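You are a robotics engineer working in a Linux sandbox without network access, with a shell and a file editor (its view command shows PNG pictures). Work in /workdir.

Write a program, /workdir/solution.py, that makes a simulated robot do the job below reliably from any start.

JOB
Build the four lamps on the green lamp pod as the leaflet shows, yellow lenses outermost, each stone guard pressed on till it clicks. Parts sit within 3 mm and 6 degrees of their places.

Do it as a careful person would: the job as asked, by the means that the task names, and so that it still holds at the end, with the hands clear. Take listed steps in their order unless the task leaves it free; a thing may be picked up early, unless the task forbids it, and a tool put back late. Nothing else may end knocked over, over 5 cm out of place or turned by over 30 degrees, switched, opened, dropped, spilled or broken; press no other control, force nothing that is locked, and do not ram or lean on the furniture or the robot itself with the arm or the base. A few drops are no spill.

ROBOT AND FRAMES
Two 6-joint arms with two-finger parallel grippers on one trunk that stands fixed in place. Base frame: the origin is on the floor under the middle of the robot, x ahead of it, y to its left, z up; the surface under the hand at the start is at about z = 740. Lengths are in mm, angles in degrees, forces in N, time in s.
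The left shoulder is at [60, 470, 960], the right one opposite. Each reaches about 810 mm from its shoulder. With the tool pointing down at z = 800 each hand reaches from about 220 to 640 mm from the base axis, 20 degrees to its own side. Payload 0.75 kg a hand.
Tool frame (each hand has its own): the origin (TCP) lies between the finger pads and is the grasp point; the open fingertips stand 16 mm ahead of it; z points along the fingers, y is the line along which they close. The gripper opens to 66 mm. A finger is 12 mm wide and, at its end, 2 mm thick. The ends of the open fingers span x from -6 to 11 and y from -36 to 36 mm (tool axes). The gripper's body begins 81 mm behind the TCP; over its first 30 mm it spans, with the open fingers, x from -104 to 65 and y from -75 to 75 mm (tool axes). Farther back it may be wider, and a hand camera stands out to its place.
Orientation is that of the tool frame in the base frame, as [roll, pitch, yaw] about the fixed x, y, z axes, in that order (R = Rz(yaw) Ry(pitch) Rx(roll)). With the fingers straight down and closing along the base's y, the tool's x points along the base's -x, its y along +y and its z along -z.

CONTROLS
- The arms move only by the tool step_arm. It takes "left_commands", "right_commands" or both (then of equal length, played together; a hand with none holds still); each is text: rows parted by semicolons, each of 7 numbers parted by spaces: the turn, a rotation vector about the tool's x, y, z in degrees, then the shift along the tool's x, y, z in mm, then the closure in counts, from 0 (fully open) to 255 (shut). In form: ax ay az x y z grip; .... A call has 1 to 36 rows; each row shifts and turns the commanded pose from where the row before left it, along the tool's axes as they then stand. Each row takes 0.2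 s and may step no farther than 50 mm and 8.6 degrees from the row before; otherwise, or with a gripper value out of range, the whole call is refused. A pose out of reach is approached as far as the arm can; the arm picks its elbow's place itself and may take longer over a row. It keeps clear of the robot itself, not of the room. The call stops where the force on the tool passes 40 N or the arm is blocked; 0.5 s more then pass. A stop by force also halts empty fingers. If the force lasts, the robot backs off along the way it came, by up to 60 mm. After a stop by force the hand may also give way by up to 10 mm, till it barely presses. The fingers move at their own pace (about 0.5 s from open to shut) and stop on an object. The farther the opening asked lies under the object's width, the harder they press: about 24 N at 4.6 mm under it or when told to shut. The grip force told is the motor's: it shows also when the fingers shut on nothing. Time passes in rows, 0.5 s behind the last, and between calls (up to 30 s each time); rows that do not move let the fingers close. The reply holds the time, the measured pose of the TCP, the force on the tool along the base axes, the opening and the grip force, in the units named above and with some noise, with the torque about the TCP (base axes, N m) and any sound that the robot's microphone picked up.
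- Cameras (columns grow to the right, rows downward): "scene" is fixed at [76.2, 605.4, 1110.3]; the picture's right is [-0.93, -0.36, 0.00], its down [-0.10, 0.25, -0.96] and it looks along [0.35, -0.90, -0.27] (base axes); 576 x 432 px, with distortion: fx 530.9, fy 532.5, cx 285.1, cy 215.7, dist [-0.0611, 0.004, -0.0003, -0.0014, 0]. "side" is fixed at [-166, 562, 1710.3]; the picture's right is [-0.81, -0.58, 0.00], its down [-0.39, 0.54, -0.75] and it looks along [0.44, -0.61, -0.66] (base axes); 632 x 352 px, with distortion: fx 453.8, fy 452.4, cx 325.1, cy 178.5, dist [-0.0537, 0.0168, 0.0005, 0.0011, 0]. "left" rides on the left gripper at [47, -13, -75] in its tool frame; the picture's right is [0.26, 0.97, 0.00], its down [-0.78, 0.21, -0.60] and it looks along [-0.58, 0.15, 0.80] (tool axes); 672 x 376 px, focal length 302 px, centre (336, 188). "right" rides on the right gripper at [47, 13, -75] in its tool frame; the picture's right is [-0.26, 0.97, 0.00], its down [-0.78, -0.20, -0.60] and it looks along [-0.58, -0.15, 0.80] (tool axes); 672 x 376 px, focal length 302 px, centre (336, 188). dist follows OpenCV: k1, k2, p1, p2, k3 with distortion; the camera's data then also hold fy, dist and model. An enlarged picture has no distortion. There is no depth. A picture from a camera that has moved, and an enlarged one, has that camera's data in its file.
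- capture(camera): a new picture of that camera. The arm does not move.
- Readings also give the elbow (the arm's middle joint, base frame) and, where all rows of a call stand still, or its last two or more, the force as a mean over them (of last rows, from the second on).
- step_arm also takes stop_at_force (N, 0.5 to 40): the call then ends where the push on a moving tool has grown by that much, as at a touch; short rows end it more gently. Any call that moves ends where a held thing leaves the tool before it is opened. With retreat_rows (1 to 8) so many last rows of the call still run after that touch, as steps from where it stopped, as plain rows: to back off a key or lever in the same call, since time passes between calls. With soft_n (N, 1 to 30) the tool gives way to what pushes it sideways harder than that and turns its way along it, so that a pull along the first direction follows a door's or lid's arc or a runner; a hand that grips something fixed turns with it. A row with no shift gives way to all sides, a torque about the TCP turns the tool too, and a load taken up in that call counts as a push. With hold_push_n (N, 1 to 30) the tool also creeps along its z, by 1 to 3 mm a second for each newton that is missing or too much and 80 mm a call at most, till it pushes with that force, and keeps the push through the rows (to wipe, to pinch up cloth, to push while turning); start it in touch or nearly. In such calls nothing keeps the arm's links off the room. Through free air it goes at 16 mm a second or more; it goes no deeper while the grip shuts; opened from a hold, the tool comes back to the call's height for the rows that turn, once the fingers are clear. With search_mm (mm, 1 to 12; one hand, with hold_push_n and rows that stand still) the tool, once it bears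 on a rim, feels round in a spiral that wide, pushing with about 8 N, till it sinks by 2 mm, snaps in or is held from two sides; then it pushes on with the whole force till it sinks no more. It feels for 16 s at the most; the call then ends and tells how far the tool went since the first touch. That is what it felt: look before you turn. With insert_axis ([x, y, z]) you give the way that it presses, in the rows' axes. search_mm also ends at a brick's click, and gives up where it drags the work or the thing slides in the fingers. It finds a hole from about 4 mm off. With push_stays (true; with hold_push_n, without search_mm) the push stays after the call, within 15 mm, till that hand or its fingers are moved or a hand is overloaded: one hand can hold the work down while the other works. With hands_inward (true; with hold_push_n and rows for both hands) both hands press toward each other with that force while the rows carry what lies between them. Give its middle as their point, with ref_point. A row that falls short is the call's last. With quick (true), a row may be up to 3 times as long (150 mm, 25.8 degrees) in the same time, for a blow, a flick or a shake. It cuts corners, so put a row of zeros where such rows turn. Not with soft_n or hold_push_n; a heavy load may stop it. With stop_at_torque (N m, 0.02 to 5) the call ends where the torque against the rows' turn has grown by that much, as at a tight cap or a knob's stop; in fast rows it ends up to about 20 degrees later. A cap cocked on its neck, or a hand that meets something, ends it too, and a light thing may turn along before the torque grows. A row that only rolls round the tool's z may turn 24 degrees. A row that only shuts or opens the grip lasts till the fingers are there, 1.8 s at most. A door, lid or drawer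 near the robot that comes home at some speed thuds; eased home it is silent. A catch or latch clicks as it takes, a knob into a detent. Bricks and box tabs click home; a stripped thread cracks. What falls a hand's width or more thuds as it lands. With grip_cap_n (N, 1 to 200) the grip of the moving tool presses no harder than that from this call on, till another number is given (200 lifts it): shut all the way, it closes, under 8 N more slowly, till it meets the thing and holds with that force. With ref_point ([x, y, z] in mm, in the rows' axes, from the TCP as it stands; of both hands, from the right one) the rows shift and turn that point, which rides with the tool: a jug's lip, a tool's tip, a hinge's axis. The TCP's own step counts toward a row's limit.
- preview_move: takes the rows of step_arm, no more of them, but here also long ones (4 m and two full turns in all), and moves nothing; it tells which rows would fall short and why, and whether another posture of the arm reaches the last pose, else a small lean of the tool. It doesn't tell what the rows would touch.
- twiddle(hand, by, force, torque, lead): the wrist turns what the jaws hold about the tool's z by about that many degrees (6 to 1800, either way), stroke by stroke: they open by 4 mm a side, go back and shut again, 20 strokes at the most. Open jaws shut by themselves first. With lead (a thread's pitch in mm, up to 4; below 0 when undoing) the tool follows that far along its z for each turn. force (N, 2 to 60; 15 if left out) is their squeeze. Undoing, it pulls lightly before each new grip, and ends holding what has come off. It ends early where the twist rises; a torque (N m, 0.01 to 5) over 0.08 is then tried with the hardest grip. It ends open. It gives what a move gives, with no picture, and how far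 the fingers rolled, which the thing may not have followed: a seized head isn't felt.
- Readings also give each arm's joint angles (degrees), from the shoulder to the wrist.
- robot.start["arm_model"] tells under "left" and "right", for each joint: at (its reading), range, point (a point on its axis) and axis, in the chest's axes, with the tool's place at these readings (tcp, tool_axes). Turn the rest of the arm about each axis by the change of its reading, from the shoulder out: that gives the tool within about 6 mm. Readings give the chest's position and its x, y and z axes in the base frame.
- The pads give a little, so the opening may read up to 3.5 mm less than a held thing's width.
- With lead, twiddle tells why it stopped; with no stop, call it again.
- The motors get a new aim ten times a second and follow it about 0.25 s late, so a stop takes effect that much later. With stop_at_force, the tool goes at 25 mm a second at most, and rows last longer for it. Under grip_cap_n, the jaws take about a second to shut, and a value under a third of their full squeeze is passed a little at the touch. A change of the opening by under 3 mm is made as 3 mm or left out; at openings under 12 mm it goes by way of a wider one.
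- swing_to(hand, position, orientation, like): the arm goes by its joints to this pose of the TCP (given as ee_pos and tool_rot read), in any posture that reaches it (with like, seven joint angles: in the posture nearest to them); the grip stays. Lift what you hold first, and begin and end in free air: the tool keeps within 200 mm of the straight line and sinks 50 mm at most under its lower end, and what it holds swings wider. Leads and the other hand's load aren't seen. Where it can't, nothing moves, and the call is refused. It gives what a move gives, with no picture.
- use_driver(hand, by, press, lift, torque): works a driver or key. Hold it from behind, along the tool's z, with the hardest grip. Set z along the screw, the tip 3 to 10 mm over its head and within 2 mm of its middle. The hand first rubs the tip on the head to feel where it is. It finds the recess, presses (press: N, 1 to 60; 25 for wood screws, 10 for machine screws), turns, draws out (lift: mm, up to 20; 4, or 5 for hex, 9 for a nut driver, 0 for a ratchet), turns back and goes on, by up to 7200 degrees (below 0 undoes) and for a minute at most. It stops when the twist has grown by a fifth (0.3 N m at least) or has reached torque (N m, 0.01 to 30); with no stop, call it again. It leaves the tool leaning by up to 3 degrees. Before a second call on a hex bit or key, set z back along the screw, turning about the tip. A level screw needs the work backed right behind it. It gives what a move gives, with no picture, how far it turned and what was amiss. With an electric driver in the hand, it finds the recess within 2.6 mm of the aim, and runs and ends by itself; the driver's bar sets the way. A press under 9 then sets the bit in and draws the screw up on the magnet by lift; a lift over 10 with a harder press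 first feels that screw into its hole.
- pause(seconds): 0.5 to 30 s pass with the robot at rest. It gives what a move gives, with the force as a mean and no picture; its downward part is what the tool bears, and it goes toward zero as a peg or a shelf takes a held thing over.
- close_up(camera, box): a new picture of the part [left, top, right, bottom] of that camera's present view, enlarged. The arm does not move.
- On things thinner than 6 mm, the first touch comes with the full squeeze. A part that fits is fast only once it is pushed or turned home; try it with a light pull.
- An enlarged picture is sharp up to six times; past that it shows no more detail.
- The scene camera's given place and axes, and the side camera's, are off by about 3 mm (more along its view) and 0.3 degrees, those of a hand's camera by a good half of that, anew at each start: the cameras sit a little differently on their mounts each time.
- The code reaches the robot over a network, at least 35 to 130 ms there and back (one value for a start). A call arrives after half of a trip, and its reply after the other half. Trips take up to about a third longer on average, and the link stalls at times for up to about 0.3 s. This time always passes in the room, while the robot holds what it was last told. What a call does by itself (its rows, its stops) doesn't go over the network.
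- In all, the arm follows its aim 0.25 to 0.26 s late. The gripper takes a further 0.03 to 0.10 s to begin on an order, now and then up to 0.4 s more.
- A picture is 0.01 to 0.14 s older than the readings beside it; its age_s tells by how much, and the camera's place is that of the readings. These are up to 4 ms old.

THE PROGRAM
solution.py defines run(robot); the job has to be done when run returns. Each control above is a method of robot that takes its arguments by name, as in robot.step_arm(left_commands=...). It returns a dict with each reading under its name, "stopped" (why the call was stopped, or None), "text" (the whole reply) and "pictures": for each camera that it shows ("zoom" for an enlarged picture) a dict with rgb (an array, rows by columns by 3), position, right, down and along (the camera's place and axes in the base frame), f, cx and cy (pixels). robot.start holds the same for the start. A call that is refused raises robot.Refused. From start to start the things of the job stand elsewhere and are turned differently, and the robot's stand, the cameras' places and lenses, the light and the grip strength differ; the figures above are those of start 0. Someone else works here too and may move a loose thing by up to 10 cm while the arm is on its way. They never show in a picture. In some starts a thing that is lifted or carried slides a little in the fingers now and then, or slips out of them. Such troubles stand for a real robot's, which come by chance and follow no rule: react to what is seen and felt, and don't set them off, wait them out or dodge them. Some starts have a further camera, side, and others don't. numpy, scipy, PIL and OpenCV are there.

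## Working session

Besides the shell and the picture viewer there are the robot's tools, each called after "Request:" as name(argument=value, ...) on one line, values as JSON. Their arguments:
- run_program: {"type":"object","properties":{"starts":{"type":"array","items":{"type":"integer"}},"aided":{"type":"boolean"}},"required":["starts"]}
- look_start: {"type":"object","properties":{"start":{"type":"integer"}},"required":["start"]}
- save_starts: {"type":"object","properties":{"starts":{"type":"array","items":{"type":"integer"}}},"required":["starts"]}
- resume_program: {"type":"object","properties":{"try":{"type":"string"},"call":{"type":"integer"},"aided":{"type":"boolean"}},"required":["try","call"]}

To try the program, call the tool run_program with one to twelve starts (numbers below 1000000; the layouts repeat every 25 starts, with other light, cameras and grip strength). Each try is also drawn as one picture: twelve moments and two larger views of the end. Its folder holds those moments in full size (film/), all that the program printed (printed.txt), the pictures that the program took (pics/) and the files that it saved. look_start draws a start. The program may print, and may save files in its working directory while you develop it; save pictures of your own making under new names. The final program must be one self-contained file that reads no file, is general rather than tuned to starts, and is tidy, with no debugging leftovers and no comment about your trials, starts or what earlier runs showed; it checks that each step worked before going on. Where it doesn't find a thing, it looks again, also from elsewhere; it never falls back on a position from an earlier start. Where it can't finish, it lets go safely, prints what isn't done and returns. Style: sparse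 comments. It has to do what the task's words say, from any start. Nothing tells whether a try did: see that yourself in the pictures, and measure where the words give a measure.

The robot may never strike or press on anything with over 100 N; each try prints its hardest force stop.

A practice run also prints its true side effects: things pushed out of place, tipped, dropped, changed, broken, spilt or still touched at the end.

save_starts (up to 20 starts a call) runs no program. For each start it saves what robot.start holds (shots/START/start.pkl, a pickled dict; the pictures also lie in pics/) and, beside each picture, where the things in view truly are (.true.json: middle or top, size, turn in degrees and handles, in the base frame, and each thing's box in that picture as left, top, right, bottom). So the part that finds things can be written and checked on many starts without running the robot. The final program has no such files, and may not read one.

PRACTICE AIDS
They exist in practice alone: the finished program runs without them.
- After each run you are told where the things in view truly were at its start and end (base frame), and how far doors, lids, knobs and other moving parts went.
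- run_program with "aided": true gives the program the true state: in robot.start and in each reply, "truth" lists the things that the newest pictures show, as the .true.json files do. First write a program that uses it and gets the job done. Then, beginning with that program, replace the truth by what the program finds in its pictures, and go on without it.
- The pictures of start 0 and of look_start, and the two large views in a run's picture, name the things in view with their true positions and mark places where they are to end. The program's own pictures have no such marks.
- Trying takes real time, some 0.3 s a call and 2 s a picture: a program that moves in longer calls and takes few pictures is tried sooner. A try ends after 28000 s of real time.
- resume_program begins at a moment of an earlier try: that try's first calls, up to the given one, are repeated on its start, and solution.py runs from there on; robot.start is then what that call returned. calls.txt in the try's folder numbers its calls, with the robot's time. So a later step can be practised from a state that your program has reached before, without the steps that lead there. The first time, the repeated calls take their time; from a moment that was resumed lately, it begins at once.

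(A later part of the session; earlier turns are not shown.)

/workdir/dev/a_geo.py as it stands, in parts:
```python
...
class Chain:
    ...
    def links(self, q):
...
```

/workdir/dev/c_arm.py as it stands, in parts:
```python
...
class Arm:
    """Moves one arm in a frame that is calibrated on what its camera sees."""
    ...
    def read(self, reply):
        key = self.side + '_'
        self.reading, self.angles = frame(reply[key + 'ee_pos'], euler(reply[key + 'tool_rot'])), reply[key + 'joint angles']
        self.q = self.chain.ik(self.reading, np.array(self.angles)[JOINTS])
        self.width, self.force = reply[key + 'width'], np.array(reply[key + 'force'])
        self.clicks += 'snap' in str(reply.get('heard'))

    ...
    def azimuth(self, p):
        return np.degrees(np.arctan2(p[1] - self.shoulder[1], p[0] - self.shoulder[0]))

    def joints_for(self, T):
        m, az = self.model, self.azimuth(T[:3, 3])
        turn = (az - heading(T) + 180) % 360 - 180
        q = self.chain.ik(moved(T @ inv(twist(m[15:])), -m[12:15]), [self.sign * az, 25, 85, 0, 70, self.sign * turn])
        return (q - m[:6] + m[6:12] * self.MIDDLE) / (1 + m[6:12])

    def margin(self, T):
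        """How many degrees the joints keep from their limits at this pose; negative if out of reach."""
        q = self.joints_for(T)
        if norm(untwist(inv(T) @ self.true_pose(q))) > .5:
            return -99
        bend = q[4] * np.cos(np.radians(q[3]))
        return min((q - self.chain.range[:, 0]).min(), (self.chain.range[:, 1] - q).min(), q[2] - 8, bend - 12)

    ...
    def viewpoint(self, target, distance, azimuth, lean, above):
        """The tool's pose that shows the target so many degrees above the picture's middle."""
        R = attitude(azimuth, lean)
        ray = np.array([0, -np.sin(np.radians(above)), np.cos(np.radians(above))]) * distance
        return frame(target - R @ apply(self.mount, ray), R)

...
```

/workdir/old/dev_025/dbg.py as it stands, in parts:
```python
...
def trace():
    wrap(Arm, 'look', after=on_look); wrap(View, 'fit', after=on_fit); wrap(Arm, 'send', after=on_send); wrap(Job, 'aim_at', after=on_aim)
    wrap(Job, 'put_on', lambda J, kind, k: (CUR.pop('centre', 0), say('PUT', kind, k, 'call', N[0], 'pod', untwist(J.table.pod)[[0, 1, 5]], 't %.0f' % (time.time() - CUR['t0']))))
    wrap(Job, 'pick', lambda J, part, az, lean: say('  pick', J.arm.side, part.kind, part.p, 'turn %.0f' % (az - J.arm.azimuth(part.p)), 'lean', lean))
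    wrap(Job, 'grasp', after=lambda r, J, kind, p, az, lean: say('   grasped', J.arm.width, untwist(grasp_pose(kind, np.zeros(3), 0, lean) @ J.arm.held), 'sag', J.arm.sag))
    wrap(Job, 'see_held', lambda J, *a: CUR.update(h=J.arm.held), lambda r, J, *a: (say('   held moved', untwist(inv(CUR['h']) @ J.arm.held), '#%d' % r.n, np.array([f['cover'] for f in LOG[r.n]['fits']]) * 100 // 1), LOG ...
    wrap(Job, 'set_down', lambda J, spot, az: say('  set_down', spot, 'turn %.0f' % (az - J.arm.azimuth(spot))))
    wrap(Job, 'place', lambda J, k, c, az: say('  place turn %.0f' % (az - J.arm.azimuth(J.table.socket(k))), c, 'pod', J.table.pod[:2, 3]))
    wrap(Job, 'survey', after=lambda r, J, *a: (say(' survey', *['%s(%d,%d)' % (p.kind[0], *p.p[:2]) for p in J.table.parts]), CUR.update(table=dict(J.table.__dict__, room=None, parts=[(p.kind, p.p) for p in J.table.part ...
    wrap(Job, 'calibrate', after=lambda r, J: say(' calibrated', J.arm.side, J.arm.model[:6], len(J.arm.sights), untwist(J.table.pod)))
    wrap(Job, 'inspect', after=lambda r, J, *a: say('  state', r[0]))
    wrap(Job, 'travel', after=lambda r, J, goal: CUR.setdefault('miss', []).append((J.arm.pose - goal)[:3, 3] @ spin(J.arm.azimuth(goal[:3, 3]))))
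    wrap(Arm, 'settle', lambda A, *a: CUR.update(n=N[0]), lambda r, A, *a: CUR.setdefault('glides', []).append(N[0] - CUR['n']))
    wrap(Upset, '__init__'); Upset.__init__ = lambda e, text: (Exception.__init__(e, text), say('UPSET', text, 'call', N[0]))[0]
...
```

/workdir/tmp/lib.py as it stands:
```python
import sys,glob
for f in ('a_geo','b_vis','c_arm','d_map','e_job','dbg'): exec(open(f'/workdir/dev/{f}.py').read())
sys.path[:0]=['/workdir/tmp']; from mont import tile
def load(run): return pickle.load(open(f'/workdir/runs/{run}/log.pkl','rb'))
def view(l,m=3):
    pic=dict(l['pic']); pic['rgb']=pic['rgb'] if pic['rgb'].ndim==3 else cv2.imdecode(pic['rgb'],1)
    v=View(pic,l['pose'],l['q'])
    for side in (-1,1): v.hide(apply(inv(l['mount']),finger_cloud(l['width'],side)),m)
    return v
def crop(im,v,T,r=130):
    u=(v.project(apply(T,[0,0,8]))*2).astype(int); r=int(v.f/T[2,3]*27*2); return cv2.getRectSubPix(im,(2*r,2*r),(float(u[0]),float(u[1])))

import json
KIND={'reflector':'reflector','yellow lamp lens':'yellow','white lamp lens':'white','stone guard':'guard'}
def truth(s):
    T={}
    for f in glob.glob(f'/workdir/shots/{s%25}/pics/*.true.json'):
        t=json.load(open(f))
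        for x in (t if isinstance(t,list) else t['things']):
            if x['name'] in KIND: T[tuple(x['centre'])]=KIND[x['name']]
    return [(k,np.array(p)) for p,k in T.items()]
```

Request:
run_program(starts=[9,10,1,13], aided=true)

```text
start 9: the program crashed; ended at 139 s after 67 calls; force stops 0; side effects: lp bowl1 is still touched; picture: runs/027_start9/film.png
truly, at the start (base frame, mm): reflector middle [384.0, 67.0, 746.0], turned -23.0 degrees; yellow lamp lens middle [285.0, -36.0, 746.0], turned -113.0 degrees; reflector middle [417.0, -66.0, 746.0], turned 174.0 degrees; white lamp lens middle [480.0, -6.0, 746.0], turned 110.0 degrees; reflector middle [501.0, 59.0, 746.0], turned 7.0 degrees; white lamp lens middle [272.0, -169.0, 746.0], turned -169.0 degrees; reflector middle [377.0, 5.0, 746.0], turned -77.0 degrees; yellow lamp lens middle [400.0, -225.0, 746.0], turned -87.0 degrees; stone guard middle [513.0, -336.0, 750.0], turned 133.0 degrees; stone guard middle [425.0, -288.0, 750.0], turned -169.0 degrees; stone guard middle [365.0, -453.0, 750.0], turned -1.0 degrees; stone guard middle [363.0, -384.0, 750.0], turned 122.0 degrees; red terminal middle [417.0, 145.0, 767.0], turned -90.0 degrees; lamp pod middle [515.0, -160.0, 755.0], turned -90.0 degrees; black terminal middle [463.0, 145.0, 767.0], turned -90.0 degrees; terminal board middle [462.0, 145.0, 746.0], turned -90.0 degrees
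truly, at the end (base frame, mm): reflector middle [384.0, 67.0, 746.0], turned -23.0 degrees; yellow lamp lens middle [285.0, -36.0, 746.0], turned -113.0 degrees; reflector middle [373.0, -137.0, 779.0], turned -68.0 degrees; white lamp lens middle [480.0, -6.0, 746.0], turned 110.0 degrees; reflector middle [501.0, 59.0, 746.0], turned 7.0 degrees; white lamp lens middle [272.0, -169.0, 746.0], turned -169.0 degrees; reflector middle [377.0, 5.0, 746.0], turned -77.0 degrees; yellow lamp lens middle [400.0, -225.0, 746.0], turned -87.0 degrees; stone guard middle [513.0, -336.0, 750.0], turned 133.0 degrees; stone guard middle [425.0, -288.0, 750.0], turned -169.0 degrees; stone guard middle [365.0, -453.0, 750.0], turned -1.0 degrees; stone guard middle [363.0, -384.0, 750.0], turned 122.0 degrees; lamp pod middle [515.0, -160.0, 755.0], turned -90.0 degrees; green cell middle [405.0, 453.0, 759.0], turned -90.0 degrees; green cell middle [405.0, 407.0, 759.0], turned -90.0 degrees; cell strap middle [325.0, 340.0, 749.0], turned -90.0 degrees
Upset: the right arm stopped: injected drop in put_on/place
Traceback (most recent call last):
  File "solution.py", line 1511, in run
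    try: plain_run(Spy(robot))
         ~~~~~~~~~^^^^^^^^^^^^
  File "solution.py", line 1431, in run
    Job(robot).build()
    ~~~~~~~~~~~~~~~~^^
  File "solution.py", line 1424, in build
    self.attempt(self.put_on, kinds[k], k)
    ~~~~~~~~~~~~^^^^^^^^^^^^^^^^^^^^^^^^^^
  File "solution.py", line 1411, in attempt
    self.take_stock()
    ~~~~~~~~~~~~~~~^^
  File "solution.py", line 1399, in take_stock
    found = [self.recover(kind, self.last_seen[kind]) for kind in self.lacking() if kind in self.last_seen]
             ~~~~~~~~~~~~^^^^^^^^^^^^^^^^^^^^^^^^^^^^
  File "solution.py", line 1376, in recover
    self.rescue(kind, T)
    ~~~~~~~~~~~^^^^^^^^^
  File "solution.py", line 1456, in g
    r = f(self, *a, **k)
  File "solution.py", line 1208, in rescue
    self.put_aside()
    ~~~~~~~~~~~~~~^^
  File "solution.py", line 1189, in put_aside
    return self.set_down(T)
           ~~~~~~~~~~~~~^^^
  File "solution.py", line 1456, in g
    r = f(self, *a, **k)
  File "solution.py", line 1173, in set_down
    arm.settle(moved(T, 10 * UP), tolerance=4)
    ~~~~~~~~~~^^^^^^^^^^^^^^^^^^^^^^^^^^^^^^^^
  File "solution.py", line 1455, in g
    if before: before(self, *a, **k)
               ~~~~~~^^^^^^^^^^^^^^^
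TypeError: trace.<locals>.<lambda>() got an unexpected keyword argument 'tolerance'

start 10: the program ran to its end; ended at 1933 s after 761 calls; force stops 0; side effects: none; picture: runs/027_start10/film.png
truly, at the start (base frame, mm): reflector middle [254.0, -85.0, 746.0], turned -88.0 degrees; yellow lamp lens middle [423.0, -262.0, 746.0], turned -149.0 degrees; reflector middle [327.0, -48.0, 746.0], turned 7.0 degrees; white lamp lens middle [509.0, -376.0, 746.0], turned -9.0 degrees; reflector middle [277.0, 52.0, 746.0], turned 124.0 degrees; white lamp lens middle [434.0, -130.0, 746.0], turned -25.0 degrees; reflector middle [384.0, 41.0, 746.0], turned 164.0 degrees; yellow lamp lens middle [363.0, -148.0, 746.0], turned -104.0 degrees; stone guard middle [449.0, 0.0, 750.0], turned -179.0 degrees; stone guard middle [298.0, -166.0, 750.0], turned 73.0 degrees; stone guard middle [468.0, -486.0, 750.0], turned 33.0 degrees; stone guard middle [401.0, -338.0, 750.0], turned 101.0 degrees; red terminal middle [417.0, 145.0, 767.0], turned -90.0 degrees; black terminal middle [463.0, 145.0, 767.0], turned -90.0 degrees; terminal board middle [462.0, 145.0, 746.0], turned -90.0 degrees; cell link middle [509.0, 145.0, 766.0], turned -90.0 degrees
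truly, at the end (base frame, mm): reflector middle [516.0, -185.0, 766.0], turned -120.0 degrees; yellow lamp lens middle [423.0, -262.0, 746.0], turned -149.0 degrees; reflector middle [514.0, -78.0, 766.0], turned -8.0 degrees; white lamp lens middle [509.0, -376.0, 746.0], turned -9.0 degrees; reflector middle [515.0, -132.0, 766.0], turned 94.0 degrees; white lamp lens middle [430.0, -135.0, 746.0], turned -24.0 degrees; reflector middle [633.0, 56.0, 755.0], turned -150.0 degrees; yellow lamp lens middle [363.0, -148.0, 746.0], turned -104.0 degrees; stone guard middle [449.0, 0.0, 750.0], turned -179.0 degrees; stone guard middle [298.0, -166.0, 750.0], turned 73.0 degrees; stone guard middle [468.0, -486.0, 750.0], turned 33.0 degrees; stone guard middle [401.0, -338.0, 750.0], turned 101.0 degrees; cell link middle [509.0, 145.0, 766.0], turned -90.0 degrees; black terminal middle [463.0, 145.0, 767.0], turned -90.0 degrees; terminal board middle [462.0, 145.0, 746.0], turned -90.0 degrees; red terminal middle [417.0, 145.0, 767.0], turned -90.0 degrees
Upset: the right arm stopped: injected drop in place/travel
Upset: the stray reflector does not show
Upset: no reflector was found within reach
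Upset: the reflector is not where it was
Upset: no reflector was found within reach
Upset: the stray reflector does not show
Upset: the right arm stopped: out of reach
Upset: the reflector is not where it was
Upset: no reflector was found within reach
Upset: the reflector is not where it was
Not done: gave up

start 1: the program ran to its end; ended at 2751 s after 992 calls; force stops 5, the hardest at 40 N; side effects: none; picture: runs/027_start1/film.png
truly, at the start (base frame, mm): reflector middle [457.0, 48.0, 746.0], turned 140.0 degrees; yellow lamp lens middle [240.0, 20.0, 746.0], turned 155.0 degrees; reflector middle [413.0, -17.0, 746.0], turned 20.0 degrees; white lamp lens middle [354.0, -473.0, 746.0], turned 163.0 degrees; reflector middle [344.0, 1.0, 746.0], turned -83.0 degrees; white lamp lens middle [214.0, -244.0, 746.0], turned 48.0 degrees; reflector middle [260.0, 93.0, 746.0], turned -140.0 degrees; yellow lamp lens middle [256.0, -72.0, 746.0], turned -59.0 degrees; stone guard middle [487.0, -457.0, 750.0], turned -55.0 degrees; stone guard middle [380.0, -85.0, 750.0], turned 14.0 degrees; stone guard middle [279.0, -269.0, 750.0], turned -177.0 degrees; stone guard middle [316.0, -188.0, 750.0], turned 173.0 degrees; red terminal middle [367.0, 145.0, 767.0], turned -90.0 degrees; black terminal middle [413.0, 145.0, 767.0], turned -90.0 degrees; cell link middle [459.0, 145.0, 766.0], turned -90.0 degrees; terminal board middle [412.0, 145.0, 746.0], turned -90.0 degrees
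truly, at the end (base frame, mm): reflector middle [457.0, 48.0, 746.0], turned 140.0 degrees; yellow lamp lens middle [240.0, 20.0, 746.0], turned 155.0 degrees; reflector middle [413.0, -17.0, 746.0], turned 20.0 degrees; white lamp lens middle [354.0, -473.0, 746.0], turned 163.0 degrees; reflector middle [465.0, -79.0, 766.0], turned -97.0 degrees; white lamp lens middle [214.0, -244.0, 746.0], turned 48.0 degrees; reflector middle [260.0, 93.0, 746.0], turned -140.0 degrees; yellow lamp lens middle [256.0, -72.0, 746.0], turned -59.0 degrees; stone guard middle [487.0, -457.0, 750.0], turned -55.0 degrees; stone guard middle [380.0, -85.0, 750.0], turned 14.0 degrees; stone guard middle [279.0, -269.0, 750.0], turned -177.0 degrees; stone guard middle [316.0, -188.0, 750.0], turned 173.0 degrees; green cell middle [355.0, 453.0, 759.0], turned -90.0 degrees; green cell middle [355.0, 407.0, 759.0], turned -90.0 degrees; green cell middle [355.0, 361.0, 759.0], turned -90.0 degrees; cell strap middle [275.0, 340.0, 749.0], turned -90.0 degrees
Upset: the right arm stopped: injected drop in put_on/place
Upset: the right arm stopped: stopped in row 21 (right hand): the arm was blocked (upper arm on something outside); the commanded pose is now the measured one
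Upset: the right arm stopped: stopped in row 23 (right hand): the force on the tool passed its limit at 40 N (the readings are from after the stop); the commanded pose is now the measured one
Upset: the right arm stopped: stopped in row 23 (right hand): the force on the tool passed its limit at 40 N (the readings are from after the stop); the commanded pose is now the measured one
Upset: the right arm stopped: stopped in row 20 (right hand): the arm was blocked (upper arm on something outside); the commanded pose is now the measured one
Upset: the right arm stopped: stopped in row 22 (right hand): the force on the tool passed its limit at 40 N (the readings are from after the stop); the commanded pose is now the measured one
Upset: the right arm stopped: stopped in row 22 (right hand): the force on the tool passed its limit at 40 N (the readings are from after the stop); the commanded pose is now the measured one
Upset: the right arm stopped: stopped in row 22 (right hand): the force on the tool passed its limit at 40 N (the readings are from after the stop); the commanded pose is now the measured one
Not done: gave up

start 13: the program crashed; ended at 150 s after 70 calls; force stops 0; side effects: lp bowl1 is still touched; picture: runs/027_start13/film.png
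truly, at the start (base frame, mm): reflector middle [376.0, 21.0, 746.0], turned 98.0 degrees; yellow lamp lens middle [471.0, -245.0, 746.0], turned -149.0 degrees; reflector middle [395.0, -127.0, 746.0], turned -68.0 degrees; white lamp lens middle [311.0, -159.0, 746.0], turned 69.0 degrees; reflector middle [474.0, 21.0, 746.0], turned -146.0 degrees; white lamp lens middle [465.0, -160.0, 746.0], turned 125.0 degrees; reflector middle [402.0, 115.0, 746.0], turned -40.0 degrees; yellow lamp lens middle [545.0, -4.0, 746.0], turned -35.0 degrees; stone guard middle [412.0, -338.0, 750.0], turned -66.0 degrees; stone guard middle [370.0, -472.0, 750.0], turned 40.0 degrees; stone guard middle [464.0, -69.0, 750.0], turned -175.0 degrees; stone guard middle [555.0, -471.0, 750.0], turned 82.0 degrees; red terminal middle [467.0, 145.0, 767.0], turned -90.0 degrees; black terminal middle [513.0, 145.0, 767.0], turned -90.0 degrees; green cell middle [455.0, 227.0, 759.0], turned -90.0 degrees; terminal board middle [512.0, 145.0, 746.0], turned -90.0 degrees
truly, at the end (base frame, mm): reflector middle [376.0, 21.0, 746.0], turned 98.0 degrees; yellow lamp lens middle [471.0, -245.0, 746.0], turned -149.0 degrees; reflector middle [338.0, -274.0, 781.0], turned -44.0 degrees; white lamp lens middle [311.0, -159.0, 746.0], turned 69.0 degrees; reflector middle [474.0, 21.0, 746.0], turned -146.0 degrees; white lamp lens middle [465.0, -160.0, 746.0], turned 125.0 degrees; reflector middle [402.0, 115.0, 746.0], turned -40.0 degrees; yellow lamp lens middle [545.0, -4.0, 746.0], turned -35.0 degrees; stone guard middle [412.0, -338.0, 750.0], turned -66.0 degrees; stone guard middle [370.0, -472.0, 750.0], turned 40.0 degrees; stone guard middle [464.0, -69.0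, 750.0], turned -175.0 degrees; stone guard middle [555.0, -471.0, 750.0], turned 82.0 degrees; cell strap middle [375.0, 340.0, 749.0], turned -90.0 degrees; green cell middle [455.0, 453.0, 759.0], turned -90.0 degrees; lamp pod middle [565.0, -160.0, 755.0], turned -90.0 degrees; green cell middle [455.0, 407.0, 759.0], turned -90.0 degrees
Upset: the right arm stopped: injected drop in put_on/place
Traceback (most recent call last):
  File "solution.py", line 1511, in run
    try: plain_run(Spy(robot))
         ~~~~~~~~~^^^^^^^^^^^^
  File "solution.py", line 1431, in run
    Job(robot).build()
    ~~~~~~~~~~~~~~~~^^
  File "solution.py", line 1424, in build
    self.attempt(self.put_on, kinds[k], k)
    ~~~~~~~~~~~~^^^^^^^^^^^^^^^^^^^^^^^^^^
  File "solution.py", line 1411, in attempt
    self.take_stock()
    ~~~~~~~~~~~~~~~^^
  File "solution.py", line 1399, in take_stock
    found = [self.recover(kind, self.last_seen[kind]) for kind in self.lacking() if kind in self.last_seen]
             ~~~~~~~~~~~~^^^^^^^^^^^^^^^^^^^^^^^^^^^^
  File "solution.py", line 1376, in recover
    self.rescue(kind, T)
    ~~~~~~~~~~~^^^^^^^^^
  File "solution.py", line 1456, in g
    r = f(self, *a, **k)
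  File "solution.py", line 1208, in rescue
    self.put_aside()
    ~~~~~~~~~~~~~~^^
  File "solution.py", line 1189, in put_aside
    return self.set_down(T)
           ~~~~~~~~~~~~~^^^
  File "solution.py", line 1456, in g
    r = f(self, *a, **k)
  File "solution.py", line 1173, in set_down
    arm.settle(moved(T, 10 * UP), tolerance=4)
    ~~~~~~~~~~^^^^^^^^^^^^^^^^^^^^^^^^^^^^^^^^
  File "solution.py", line 1455, in g
    if before: before(self, *a, **k)
               ~~~~~~^^^^^^^^^^^^^^^
TypeError: trace.<locals>.<lambda>() got an unexpected keyword argument 'tolerance'
```

```bash
cd /workdir && python tmp/rs.py 027
```

```text
== 027_start1 snaps 0 pod moved [0, 0, 0] END call 992 t 1803
reflector 3 : injected drop in put_on/place call 57
    examined #27 3 [ 436 -110 746 ] -> [ 442 -120 753] tilt 52 merit 0.83 true [465 -79 766] 0
    examined #30 3 [472 -82 770 ] -> [466 -82 764] tilt 2 merit 1.79 true [465 -79 766] 0
    examined #33 3 [452 -86 786 ] -> [466 -82 766] tilt 166 merit 1.72 true [465 -79 766] 0
    hunted None
    survey g(315,-191) g(277,-271) g(486,-460) w(352,-474) r(456,43) r(413,-21) g(380,-88) w(213,-246) y(256,-75) y(241,17) r(263,90)
    examined #47 3 [ 465 -137 762 ] -> [ 465 -136 754] tilt 180 merit 1.80 true [465 -79 766] 0
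    examined #50 3 [ 433 -217 754 ] -> [ 433 -224 755] tilt 100 merit 1.10 true [465 -79 766] 0
    examined #53 3 [ 465 -189 762 ] -> [ 464 -190 754] tilt 180 merit 1.74 true [465 -79 766] 0
    hunted None
    examined #59 3 [ 553 -375 758 ] -> [ 553 -370 755 ] tilt 64 merit 1.32 true [465 -79 766] 0
    examined #62 3 [ 473 -451 762 ] -> [ 477 -448 753] tilt 89 merit 1.21 true [465 -79 766] 0
    examined #65 3 [ 565 -311 762 ] -> [ 553 -298 758] tilt 109 merit 1.65 true [465 -79 766] 0
    hunted None
    examined #70 2 [413 141 762 ] -> [414 142 754] tilt 90 merit 1.01 true [457 48 746] 0
    examined #72 2 [561 177 754 ] -> [553 176 756] tilt 62 merit 1.23 true [457 48 746] 0
    examined #74 2 [549 149 762 ] -> [553 139 755] tilt 49 merit 1.60 true [457 48 746] 0
    hunted None
    examined #79 3 [ 307 -185 762 ] -> [ 317 -190 752] tilt 177 merit 1.08 true [465 -79 766] 0
    examined #82 3 [ 327 -185 746 ] -> [ 318 -182 759] tilt 54 merit 0.96 true [465 -79 766] 0
    examined #85 3 [367 -97 758 ] -> [376 -81 760 ] tilt 126 merit 1.25 true [413 -17 746] 0
    hunted None
reflector 3 : stopped in row 21 (right hand): the arm was blocked (upper arm on something outside); the commanded pose is now the measured one call 192
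    examined #92 3 [ 436 -110 746 ] -> [ 441 -119 753] tilt 80 merit 0.86 true [465 -79 766] 0
    examined #95 3 [472 -82 770 ] -> [465 -82 766] tilt 2 merit 1.73 true [465 -79 766] 0
    examined #98 3 [452 -82 786 ] -> [466 -81 763] tilt 171 merit 1.78 true [465 -79 766] 0
    hunted None
    survey g(485,-460) w(351,-474) w(213,-245) g(379,-88) r(455,43) r(412,-20) g(315,-191) g(278,-273) r(262,91) y(256,-74) y(241,18)
    examined #112 3 [ 432 -217 746 ] -> [ 446 -212 755] tilt 30 merit 0.84 true [465 -79 766] 0
    examined #115 3 [ 464 -137 762 ] -> [ 465 -136 754] tilt 179 merit 1.76 true [465 -79 766] 0
    examined #118 3 [ 464 -189 762 ] -> [ 464 -190 754] tilt 179 merit 1.75 true [465 -79 766] 0
    hunted None
    examined #124 3 [ 556 -379 754 ] -> [ 553 -370 753] tilt 64 merit 1.24 true [465 -79 766] 0
    examined #127 3 [ 472 -451 762 ] -> [ 477 -448 756] tilt 88 merit 1.34 true [465 -79 766] 0
    examined #130 3 [ 488 -463 746 ] -> [ 495 -464 754 ] tilt 101 merit 0.89 true [465 -79 766] 0
    hunted None
    examined #135 2 [416 144 758 ] -> [412 138 757] tilt 50 merit 1.33 true [457 48 746] 0
    examined #137 2 [560 172 754 ] -> [547 168 756] tilt 50 merit 1.54 true [457 48 746] 0
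    examined #139 2 [548 144 762 ] -> [553 139 751] tilt 47 merit 1.36 true [457 48 746] 0
    hunted None
    examined #144 3 [ 306 -185 762 ] -> [ 317 -190 752] tilt 177 merit 1.04 true [465 -79 766] 0
    examined #147 3 [ 326 -185 746 ] -> [ 317 -181 759] tilt 58 merit 0.95 true [465 -79 766] 0
    examined #150 3 [366 -97 758 ] -> [376 -92 768] tilt 163 merit 0.98 true [413 -17 746] 0
    hunted None
reflector 3 : stopped in row 23 (right hand): the force on the tool passed its limit at 40 N (the readings are from after the stop); the commanded pose is now the m
    examined #157 3 [ 436 -110 746 ] -> [ 443 -117 753] tilt 86 merit 0.87 true [465 -79 766] 0
    examined #160 3 [472 -78 770 ] -> [465 -82 766] tilt 1 merit 1.79 true [465 -79 766] 0
    examined #163 3 [456 -90 786 ] -> [466 -81 764] tilt 163 merit 1.68 true [465 -79 766] 0
    hunted None
    survey y(257,-75) w(352,-477) g(278,-272) w(213,-245) r(260,89) r(456,43) g(379,-88) y(240,19) g(314,-190) g(485,-462) r(412,-21)
    examined #177 3 [ 432 -217 750 ] -> [ 439 -226 748] tilt 116 merit 0.96 true [465 -79 766] 0
    examined #180 3 [ 464 -137 762 ] -> [ 465 -136 754] tilt 179 merit 1.76 true [465 -79 766] 0
    examined #183 3 [ 464 -189 762 ] -> [ 464 -190 754] tilt 179 merit 1.77 true [465 -79 766] 0
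    hunted None
    examined #189 3 [ 552 -375 758 ] -> [ 560 -376 754] tilt 77 merit 1.17 true [465 -79 766] 0
    examined #192 3 [ 472 -451 762 ] -> [ 479 -456 777] tilt 56 merit 0.94 true [465 -79 766] 0
    examined #195 3 [ 564 -311 758 ] -> [ 567 -303 757] tilt 71 merit 1.55 true [465 -79 766] 0
    hunted None
    examined #200 2 [416 144 758 ] -> [414 140 757] tilt 90 merit 0.95 true [457 48 746] 0
    examined #202 2 [560 180 758 ] -> [579 185 763] tilt 90 merit 1.39 true [457 48 746] 0
    examined #204 2 [548 156 762 ] -> [552 148 752] tilt 47 merit 1.37 true [457 48 746] 0
    hunted None
    examined #209 3 [ 306 -185 762 ] -> [ 326 -181 754] tilt 66 merit 1.10 true [465 -79 766] 0
    examined #212 3 [ 326 -185 746 ] -> [ 318 -182 758 ] tilt 129 merit 1.21 true [465 -79 766] 0
    examined #215 3 [370 -93 754 ] -> [381 -87 752] tilt 178 merit 1.12 true [413 -17 746] 0
    hunted None
reflector 3 : stopped in row 23 (right hand): the force on the tool passed its limit at 40 N (the readings are from after the stop); the commanded pose is now the m
    examined #222 3 [ 436 -110 746 ] -> [ 434 -100 756] tilt 53 merit 0.91 true [465 -79 766] 0
    examined #225 3 [472 -78 770 ] -> [466 -82 765] tilt 2 merit 1.81 true [465 -79 766] 0
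    examined #228 3 [456 -90 786 ] -> [466 -81 763] tilt 166 merit 1.71 true [465 -79 766] 0
    hunted None
    survey y(240,19) g(485,-459) r(262,91) g(380,-88) w(351,-478) g(315,-190) g(277,-272) y(256,-73) w(212,-245) r(456,43) r(412,-21)
    examined #243 3 [ 432 -217 750 ] -> [ 438 -226 748] tilt 115 merit 1.00 true [465 -79 766] 0
    examined #246 3 [ 464 -137 762 ] -> [ 465 -136 754] tilt 179 merit 1.79 true [465 -79 766] 0
    examined #249 3 [ 464 -189 762 ] -> [ 464 -190 754] tilt 180 merit 1.76 true [465 -79 766] 0
    hunted None
    examined #255 3 [ 556 -375 754 ] -> [ 553 -370 753] tilt 62 merit 1.55 true [465 -79 766] 0
    examined #258 3 [ 472 -451 762 ] -> [ 478 -457 768] tilt 167 merit 0.92 true [465 -79 766] 0
    examined #261 3 [ 564 -307 762 ] -> [ 566 -298 757] tilt 64 merit 1.55 true [465 -79 766] 0
    hunted None
    examined #266 2 [416 140 758 ] -> [413 141 753] tilt 52 merit 1.32 true [457 48 746] 0
    examined #268 2 [564 176 754 ] -> [554 181 755] tilt 63 merit 1.41 true [457 48 746] 0
    examined #270 2 [552 152 762 ] -> [555 150 751] tilt 48 merit 1.36 true [457 48 746] 0
    hunted None
    examined #275 3 [ 306 -185 762 ] -> [ 316 -182 761] tilt 57 merit 1.18 true [465 -79 766] 0
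    examined #278 3 [ 326 -185 746 ] -> [ 316 -190 753] tilt 178 merit 1.05 true [465 -79 766] 0
    examined #281 3 [366 -97 758 ] -> [366 -88 751] tilt 90 merit 1.16 true [413 -17 746] 0
    hunted None
reflector 3 : stopped in row 20 (right hand): the arm was blocked (upper arm on something outside); the commanded pose is now the measured one call 590
    examined #288 3 [ 436 -110 746 ] -> [ 443 -118 756] tilt 90 merit 0.84 true [465 -79 766] 0
    examined #291 3 [472 -78 766 ] -> [466 -82 764] tilt 2 merit 1.77 true [465 -79 766] 0
    examined #294 3 [456 -86 786 ] -> [466 -81 763] tilt 165 merit 1.73 true [465 -79 766] 0
    hunted None
    survey g(277,-272) g(485,-459) w(351,-473) g(315,-191) w(213,-245) y(256,-75) r(261,89) g(379,-88) y(240,19) r(455,43) r(416,-19)
    examined #309 3 [ 433 -217 746 ] -> [ 433 -225 754] tilt 102 merit 1.04 true [465 -79 766] 0
    examined #312 3 [ 465 -137 762 ] -> [ 465 -136 754] tilt 179 merit 1.77 true [465 -79 766] 0
    examined #315 3 [ 465 -189 762 ] -> [ 464 -190 754] tilt 179 merit 1.79 true [465 -79 766] 0
    hunted None
    examined #321 3 [ 557 -379 754 ] -> [ 552 -369 756 ] tilt 64 merit 1.14 true [465 -79 766] 0
    examined #324 3 [ 473 -451 762 ] -> [ 484 -458 772] tilt 132 merit 0.98 true [465 -79 766] 0
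    examined #327 3 [ 565 -311 762 ] -> [ 567 -302 757] tilt 72 merit 1.53 true [465 -79 766] 0
    hunted None
    examined #332 2 [417 144 758 ] -> [411 141 755] tilt 50 merit 0.93 true [457 48 746] 0
    examined #334 2 [565 180 754 ] -> [555 197 753] tilt 62 merit 1.20 true [457 48 746] 0
    examined #336 2 [553 156 762 ] -> [554 149 754] tilt 63 merit 1.29 true [457 48 746] 0
    hunted None
    examined #341 3 [ 307 -185 762 ] -> [ 325 -181 756] tilt 63 merit 1.11 true [465 -79 766] 0
    examined #344 3 [ 327 -185 746 ] -> [ 325 -180 754] tilt 70 merit 0.97 true [465 -79 766] 0
    examined #347 3 [367 -97 758 ] -> [366 -89 751] tilt 90 merit 1.12 true [413 -17 746] 0
    hunted None
reflector 3 : stopped in row 22 (right hand): the force on the tool passed its limit at 40 N (the readings are from after the stop); the commanded pose is now the m
    examined #354 3 [ 436 -110 746 ] -> [ 432 -100 760] tilt 53 merit 0.93 true [465 -79 766] 0
    examined #357 3 [472 -82 770 ] -> [466 -82 763] tilt 2 merit 1.79 true [465 -79 766] 0
    examined #360 3 [ 472 -138 746 ] -> [ 465 -136 754] tilt 178 merit 1.75 true [465 -79 766] 0
    hunted None
    survey g(485,-463) g(380,-88) r(260,88) r(456,43) r(412,-21) y(256,-76) w(351,-477) g(315,-190) g(277,-271) y(241,19) w(212,-245)
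    examined #375 3 [ 464 -137 762 ] -> [ 465 -136 754] tilt 179 merit 1.78 true [465 -79 766] 0
    examined #378 3 [ 464 -189 762 ] -> [ 464 -190 754] tilt 179 merit 1.75 true [465 -79 766] 0
    examined #381 3 [ 432 -213 750 ] -> [ 432 -225 756] tilt 100 merit 1.07 true [465 -79 766] 0
    hunted None
    examined #387 3 [ 556 -375 754 ] -> [ 553 -370 753] tilt 64 merit 1.26 true [465 -79 766] 0
    examined #390 3 [ 472 -451 762 ] -> [ 472 -466 756] tilt 91 merit 1.29 true [465 -79 766] 0
    examined #393 3 [ 492 -459 746 ] -> [ 493 -455 757] tilt 56 merit 1.10 true [465 -79 766] 0
    hunted None
    examined #398 2 [416 144 758 ] -> [413 139 756] tilt 50 merit 1.30 true [457 48 746] 0
    examined #400 2 [564 176 754 ] -> [578 182 770] tilt 124 merit 1.47 true [457 48 746] 0
    examined #402 2 [552 152 762 ] -> [555 149 754] tilt 64 merit 1.44 true [457 48 746] 0
    hunted None
    examined #407 3 [ 298 -197 762 ] -> [ 310 -193 770] tilt 158 merit 0.99 true [465 -79 766] 0
    examined #410 3 [ 318 -185 750 ] -> [ 316 -190 753] tilt 178 merit 1.09 true [465 -79 766] 0
    examined #413 3 [366 -93 758 ] -> [366 -88 750] tilt 88 merit 1.05 true [413 -17 746] 0
    hunted None
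reflector 3 : stopped in row 22 (right hand): the force on the tool passed its limit at 40 N (the readings are from after the stop); the commanded pose is now the m
    examined #420 3 [ 436 -110 746 ] -> [ 444 -116 752] tilt 96 merit 0.81 true [465 -79 766] 0
    examined #423 3 [472 -82 770 ] -> [465 -82 765] tilt 1 merit 1.71 true [465 -79 766] 0
    examined #426 3 [ 472 -138 746 ] -> [ 465 -136 754] tilt 178 merit 1.76 true [465 -79 766] 0
    hunted None
    survey g(278,-273) g(316,-191) w(213,-246) y(257,-75) g(486,-459) w(351,-474) r(261,91) r(455,42) r(411,-21) g(380,-88) y(241,19)
    examined #441 3 [ 433 -217 750 ] -> [ 434 -225 752] tilt 102 merit 1.01 true [465 -79 766] 0
    examined #444 3 [ 465 -137 762 ] -> [ 465 -136 754] tilt 179 merit 1.77 true [465 -79 766] 0
    examined #447 3 [ 465 -189 762 ] -> [ 464 -190 754] tilt 179 merit 1.79 true [465 -79 766] 0
    hunted None
    examined #453 3 [ 557 -379 754 ] -> [ 552 -369 757] tilt 72 merit 1.53 true [465 -79 766] 0
    examined #456 3 [ 473 -451 762 ] -> [ 473 -467 753] tilt 91 merit 1.03 true [465 -79 766] 0
    examined #459 3 [ 565 -311 758 ] -> [ 548 -317 760] tilt 111 merit 1.33 true [465 -79 766] 0
    hunted None
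    examined #464 2 [417 141 758 ] -> [411 137 762] tilt 95 merit 1.01 true [457 48 746] 0
    examined #466 2 [565 181 754 ] -> [547 178 758 ] tilt 50 merit 1.52 true [457 48 746] 0
    examined #468 2 [553 157 762 ] -> [554 149 754] tilt 64 merit 1.28 true [457 48 746] 0
    hunted None
    examined #473 3 [ 307 -185 758 ] -> [ 315 -179 754] tilt 71 merit 0.96 true [465 -79 766] 0
    examined #476 3 [367 -97 758 ] -> [366 -89 751] tilt 90 merit 1.00 true [413 -17 746] 0
    examined #479 3 [ 327 -197 746 ] -> [ 325 -187 755] tilt 121 merit 1.09 true [465 -79 766] 0
    hunted None
reflector 3 : stopped in row 22 (right hand): the force on the tool passed its limit at 40 N (the readings are from after the stop); the commanded pose is now the m
reflector 3 : gave up call 992
   PRINTED ['t 40 N (the readings are from after the stop); the commanded pose is now the measured one', 'Upset: the right arm stopped: stopped in row 22 (right hand): the force on the tool passed its limit at 40 N (the readings are from after the stop); the commanded pose is now the measured one', 'Not done: gave up', '']
== 027_start9 snaps 0 pod moved [0, 0, 0] END call 67 t 89
reflector 3 : injected drop in put_on/place call 41
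    examined #20 3 [539 -99 770 ] -> [ 533 -100 770] tilt 21 merit 2.21 true [525 -91 771] 21
    #23 rescue reflector [531 -98 763] tilt 20 cov 0.52 1.00
    grasp at [ 534 -103 781] turn -81 lean -0
    grasped 29.00 [ 0 0 -0 -0 -0 -0] level 21
    set_down [ 379 -129 758] turn 0 lean 20 tilt 1
   PRINTED ['    if before: before(self, *a, **k)', '               ~~~~~~^^^^^^^^^^^^^^^', "TypeError: trace.<locals>.<lambda>() got an unexpected keyword argument 'tolerance'", '']
== 027_start10 snaps 0 pod moved [0, 1, 1] END call 761 t 1292
reflector 1 : injected drop in place/travel call 90
    examined #29 2 [615 -45 762 ] -> [616 -42 753] tilt 69 merit 1.64 true [633 56 755] 90
    examined #31 2 [619 -73 762 ] -> [612 -59 752 ] tilt 59 merit 1.48 true [513 -79 766] 0
    examined #33 3 [ 619 -121 762 ] -> [ 606 -118 760] tilt 117 merit 2.06 true [ 514 -133 766] 0
    #36 rescue reflector [ 608 -128 776] tilt 117 cov 0.14 1.00
reflector 1 : the stray reflector does not show call 118
    examined #40 2 [626 -32 746 ] -> [615 -42 752] tilt 68 merit 1.58 true [633 56 755] 90
    examined #42 3 [ 626 -132 762 ] -> [ 620 -135 767] tilt 66 merit 1.81 true [ 514 -133 766] 0
    examined #45 3 [ 634 -112 746 ] -> [ 623 -119 757] tilt 60 merit 1.68 true [ 514 -133 766] 0
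    hunted None
    survey w(515,-366) y(427,-254) g(477,-478) g(408,-331) g(303,-158) r(259,-77) w(433,-126) y(367,-140) g(450,8)
    examined #58 3 [ 444 -127 758 ] -> [ 431 -133 759] tilt 90 merit 0.85 true [ 514 -133 766] 0
    examined #61 3 [ 492 -203 746 ] -> [ 491 -213 753 ] tilt 101 merit 1.22 true [ 514 -133 766] 0
    examined #64 2 [620 -87 762 ] -> [602 -80 756] tilt 117 merit 1.59 true [513 -79 766] 0
    hunted None
    examined #69 3 [ 528 -361 746 ] -> [ 515 -366 759] tilt 170 merit 0.90 true [ 514 -133 766] 0
    examined #72 3 [ 508 -365 762 ] -> [ 509 -371 761] tilt 89 merit 1.31 true [ 514 -133 766] 0
    examined #75 3 [ 488 -465 762 ] -> [ 470 -466 754] tilt 90 merit 1.21 true [ 514 -133 766] 0
    hunted None
    examined #80 2 [464 154 762 ] -> [461 149 759] tilt 92 merit 1.00 true [633 56 755] 90
    examined #82 2 [616 154 750 ] -> [611 151 750] tilt 72 merit 1.47 true [633 56 755] 90
    examined #84 2 [604 194 762 ] -> [597 204 753] tilt 57 merit 1.10 true [633 56 755] 90
    hunted None
    examined #89 3 [ 426 -127 758 ] -> [ 426 -125 756] tilt 94 merit 0.87 true [ 514 -133 766] 0
    examined #92 3 [ 306 -151 762 ] -> [ 311 -154 766] tilt 129 merit 1.17 true [254 -85 746] 0
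    examined #95 3 [ 294 -167 746 ] -> [ 298 -156 758] tilt 130 merit 1.08 true [254 -85 746] 0
    hunted None
    examined #101 3 [ 402 -337 762 ] -> [ 404 -330 769 ] tilt 137 merit 0.96 true [ 514 -133 766] 0
    examined #104 3 [ 422 -333 746 ] -> [ 420 -330 758] tilt 75 merit 1.02 true [ 514 -133 766] 0
    hunted None
    examined #110 3 [430 10 762 ] -> [447 12 759] tilt 142 merit 1.22 true [513 -79 766] 0
    hunted None
reflector 0 : no reflector was found within reach call 296
    examined #121 3 [ 628 -126 762 ] -> [ 621 -119 758] tilt 62 merit 1.51 true [ 515 -132 766] 0
    examined #124 3 [ 492 -206 746 ] -> [ 493 -213 750] tilt 100 merit 1.11 true [ 516 -185 766] 0
    examined #127 2 [620 -46 758 ] -> [616 -49 752] tilt 62 merit 1.59 true [633 56 755] 90
    hunted None
    survey w(520,-366) y(431,-252) r(525,253) r(644,63) g(452,6) g(477,-479) w(435,-126) g(407,-331) y(368,-141) g(302,-159)
reflector 0 : the reflector is not where it was call 363
    survey r(644,63) g(482,-476) w(516,-367) g(451,8) w(434,-126) y(428,-254) g(408,-331) y(367,-140) g(303,-159)
reflector 0 : no reflector was found within reach call 386
    survey g(454,11) w(437,-123) y(369,-137) w(518,-366) y(430,-252) g(303,-157) g(408,-329) g(478,-478)
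    examined #174 3 [ 493 -206 746 ] -> [ 492 -216 754] tilt 100 merit 1.22 true [ 516 -185 766] 0
    examined #177 3 [ 621 -122 762 ] -> [ 604 -107 763] tilt 116 merit 2.09 true [ 515 -132 766] 0
    #180 rescue reflector [ 609 -116 773 ] tilt 119 cov 0.12 1.00
reflector 0 : the stray reflector does not show call 426
    examined #184 2 [624 -32 746 ] -> [616 -41 750] tilt 67 merit 1.50 true [633 56 755] 90
    examined #186 3 [ 628 -128 758 ] -> [ 625 -129 755] tilt 117 merit 1.13 true [ 515 -132 766] 0
    examined #189 3 [ 632 -104 750 ] -> [ 623 -102 751] tilt 62 merit 1.01 true [ 515 -132 766] 0
    hunted None
    survey g(407,-330) w(516,-368) g(482,-476) y(433,-250) g(450,8) w(435,-126) y(368,-140) g(303,-158)
    examined #204 3 [ 493 -206 746 ] -> [ 496 -213 755] tilt 120 merit 1.03 true [ 516 -185 766] 0
    examined #207 2 [621 -82 762 ] -> [619 -81 754 ] tilt 59 merit 1.55 true [514 -78 766] 0
    examined #209 3 [ 621 -118 762 ] -> [ 623 -119 757] tilt 118 merit 1.13 true [ 515 -132 766] 0
    hunted None
    examined #215 3 [ 529 -360 746 ] -> [ 512 -359 763] tilt 82 merit 0.72 true [ 516 -185 766] 0
    examined #218 3 [ 509 -364 762 ] -> [ 509 -371 760] tilt 88 merit 0.99 true [ 516 -185 766] 0
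    examined #221 3 [ 481 -464 754 ] -> [ 489 -476 760] tilt 61 merit 1.06 true [ 516 -185 766] 0
    hunted None
reflector 0 : out of reach call 517
    examined #228 2 [624 -32 746 ] -> [615 -42 753] tilt 52 merit 1.60 true [633 56 755] 90
    examined #230 3 [ 628 -128 758 ] -> [ 625 -128 754] tilt 59 merit 1.20 true [ 515 -132 766] 0
    examined #233 3 [ 632 -104 750 ] -> [620 -92 756] tilt 64 merit 1.29 true [ 515 -132 766] 0
    hunted None
    survey g(481,-476) r(635,64) g(409,-330) w(434,-126) w(515,-365) g(452,8) y(428,-253) y(367,-140) g(303,-159)
reflector 0 : the reflector is not where it was call 561
    examined #249 2 [629 66 762 ] -> [634 66 752] tilt 90 merit 1.58 true [633 56 755] 90
    examined #251 2 [649 70 746 ] -> [635 64 753] tilt 78 merit 1.37 true [633 56 755] 90
    examined #253 2 [609 146 750 ] -> [600 151 756] tilt 45 merit 1.58 true [633 56 755] 90
    hunted None
    survey g(480,-477) g(302,-159) w(436,-126) y(368,-140) g(451,7) w(518,-365) g(409,-329) y(430,-252)
    examined #267 2 [620 -87 762 ] -> [620 -91 753] tilt 59 merit 1.33 true [514 -78 766] 0
    examined #269 3 [ 492 -203 746 ] -> [ 496 -215 758] tilt 124 merit 1.06 true [ 516 -185 766] 0
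    examined #272 3 [ 620 -115 762 ] -> [ 620 -104 756] tilt 58 merit 1.21 true [ 515 -132 766] 0
    hunted None
    examined #278 3 [ 520 -369 754 ] -> [ 514 -365 760] tilt 173 merit 0.89 true [ 516 -185 766] 0
    examined #281 3 [ 480 -465 754 ] -> [ 473 -464 754] tilt 90 merit 1.40 true [ 516 -185 766] 0
    examined #284 3 [ 496 -485 746 ] -> [ 491 -475 758] tilt 67 merit 0.92 true [ 516 -185 766] 0
    hunted None
    examined #289 2 [464 154 762 ] -> [460 150 756] tilt 51 merit 1.36 true [633 56 755] 90
    examined #291 2 [616 154 750 ] -> [602 152 755] tilt 60 merit 1.43 true [633 56 755] 90
    examined #293 2 [604 194 758 ] -> [592 202 756] tilt 54 merit 1.13 true [633 56 755] 90
    hunted None
    examined #298 3 [ 430 -127 754 ] -> [ 426 -126 758] tilt 88 merit 1.11 true [ 515 -132 766] 0
    examined #301 3 [ 306 -151 762 ] -> [ 309 -149 759] tilt 63 merit 1.21 true [ 515 -132 766] 0
    examined #304 3 [ 294 -167 746 ] -> [ 305 -157 758] tilt 169 merit 1.13 true [ 516 -185 766] 0
    hunted None
    examined #310 3 [ 402 -337 758 ] -> [ 398 -324 753 ] tilt 90 merit 1.17 true [ 516 -185 766] 0
    examined #313 3 [ 426 -333 746 ] -> [ 412 -331 759] tilt 171 merit 1.07 true [ 516 -185 766] 0
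    hunted None
    examined #319 3 [194 106 754 ] -> [193 119 756] tilt 95 merit 1.39 true [514 -78 766] 0
    examined #322 3 [430 10 762 ] -> [447 12 760] tilt 140 merit 1.19 true [514 -78 766] 0
    hunted None
reflector 0 : no reflector was found within reach call 722
    examined #328 2 [629 66 762 ] -> [634 66 752] tilt 90 merit 1.59 true [633 56 755] 90
    examined #330 2 [649 70 746 ] -> [645 65 756] tilt 137 merit 1.32 true [633 56 755] 90
    examined #332 2 [609 146 750 ] -> [610 150 754] tilt 71 merit 1.60 true [633 56 755] 90
    hunted None
    survey g(477,-479) w(516,-367) g(451,8) w(434,-126) y(428,-253) g(408,-331) y(367,-140) g(303,-159) r(634,61)
reflector 0 : the reflector is not where it was call 761
reflector 0 : gave up call 761
   PRINTED ['Upset: no reflector was found within reach', 'Upset: the reflector is not where it was', 'Not done: gave up', '']
== 027_start13 snaps 0 pod moved [0, 0, 0] END call 70 t 98
reflector 3 : injected drop in put_on/place call 43
    examined #21 3 [ 565 -106 766 ] -> [ 562 -102 764] tilt 0 merit 2.51 true [ 556 -102 767] 0
    #24 rescue reflector [ 561 -102 759] tilt 0 cov 0.83 1.00
    grasp at [ 561 -102 777] turn 10 lean 14
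    grasped 29.30 [-1 -0 0 0 0 -0] level 14
    set_down [ 340 -260 758] turn 40 lean 14 tilt 1
   PRINTED ['    if before: before(self, *a, **k)', '               ~~~~~~^^^^^^^^^^^^^^^', "TypeError: trace.<locals>.<lambda>() got an unexpected keyword argument 'tolerance'", '']
```

```bash
cd /workdir && sed -i "s/wrap(Arm, 'settle', lambda A, \*a: CUR.update(n=N\[0\]), lambda r, A, \*a: /wrap(Arm, 'settle', lambda A, *a, **k: CUR.update(n=N[0]), lambda r, A, *a, **k: /" dev/dbg.py && grep -n "call 192" -B3 runs/027_start1/log.txt | cut -c1-260; sed -n '190,193p' runs/027_start1/calls.txt | cut -c1-200; ls runs/027_start1/film; python - <<'E'
exec(open('/workdir/tmp/lib.py').read())
import types
A=Arm(types.SimpleNamespace(start=pickle.load(open('/workdir/shots/1/start.pkl','rb'))),'right')
L=load('027_start1')
for n in (84,85,86,87,88,89):
    T,ax,pts=A.chain.links(L[n]['q']); print(n,L[n]['tag'],L[n]['q'],T[:3,3],'elbow',pts[2],'wrist',pts[4])
t=np.array([245,-393,760.])
for turn,lean in ((-45,20),(30,20),(0,-10)):
    for k in range(11):
        T=A.viewpoint(t,280+25*k,A.azimuth(t)+turn*(1-k/10),lean+2*k,21)
        if A.margin(T)>4:
            q=A.joints_for(T); _,ax,pts=A.chain.links(q); print(turn,k,q,T[:3,3],'elbow',pts[2],'wrist',pts[4]); break
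E
```

```text
49-   examined #85 3 [367.1 -97.  758. ] -> [376.1 -81.6 760. ] tilt 126 merit 1.25 true [413. -17. 746.] 0
50-  hunted None
51-  HUNT reflector [ 245.1 -393.   760. ] #88 call 191
52:   !! call 192 ['travel'] {'stopped': 'stopped in row 21 (right hand): the arm was blocked (upper arm on something outside); the commanded pose is now the measured one', 'the right upper arm leant on something, up to 21 N': '', 'stopped in row 21 (right han
53:UPSET the right arm stopped: stopped in row 21 (right hand): the arm was blocked (upper arm on something outside); the commanded pose is now the measured one call 192
190 477.2 s step_arm
191 477.2 s close_up
192 487.4 s step_arm
193 488.2 s swing_to
00_0s.png
01_62s.png
02_112s.png
03_243s.png
04_393s.png
05_633s.png
06_885s.png
07_1108s.png
08_1374s.png
09_1893s.png
10_2333s.png
11_2751s.png
84 views_of [46.9 28.9 95.8  0.7 64.5 -0.8] [ 339.9 -167.9  826. ] elbow [ 194.8 -326.1 1194.1] wrist [ 363.2 -146.1 1023.1]
85 views_of [ 59.3  25.5 101.2 -23.2  43.2  69.2] [344.  -97.6 838. ] elbow [ 153.5 -312.6 1205.2] wrist [ 276.3 -105.9 1025.8]
86 views_of [ 44.1  22.7 105.8  21.4  35.6 -52.5] [ 364.9 -115.8  841.6] elbow [ 182.7 -351.4 1214.1] wrist [ 351.4 -188.  1027.4]
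87 views_of [50.5 44.5 64.6  0.7 80.3 -0.9] [378.6 -79.8 837.3] elbow [ 220.7 -275.  1132.6] wrist [ 401.   -56.2 1034.4]
88 see_pod [39.5 21.2 92.7 -1.9 55.9 12.9] [ 429.1 -172.7  900.4] elbow [ 186.6 -365.6 1218.4] wrist [ 398.2 -190.9 1096.9]
89 views_of [ 57.9  25.1  81.7 -18.3  64.   65.5] [375.  -73.8 931.5] elbow [ 156.2 -316.6 1206.7] wrist [ 308.7  -73.2 1120. ]
-45 0 [ 74.3 -35.7 148.7 -21.   70.7 104.2] [ 163.8 -352.3  933.7] elbow [  25.6 -592.1 1238.6] wrist [ 100.6 -326.3 1121.4]
30 0 [-28.4 -51.2 155.3  20.6  73.7 -86.6] [ 184.6 -460.8  933.7] elbow [-112.6 -376.6 1194.7] wrist [ 143.3 -515.1 1121.4]
0 0 [ 24.2 -17.8 129.6   0.3  78.2   1.5] [ 250.2 -383.5  955.7] elbow [  28.3 -484.4 1264.1] wrist [ 282.2 -370.1 1152.4]
```

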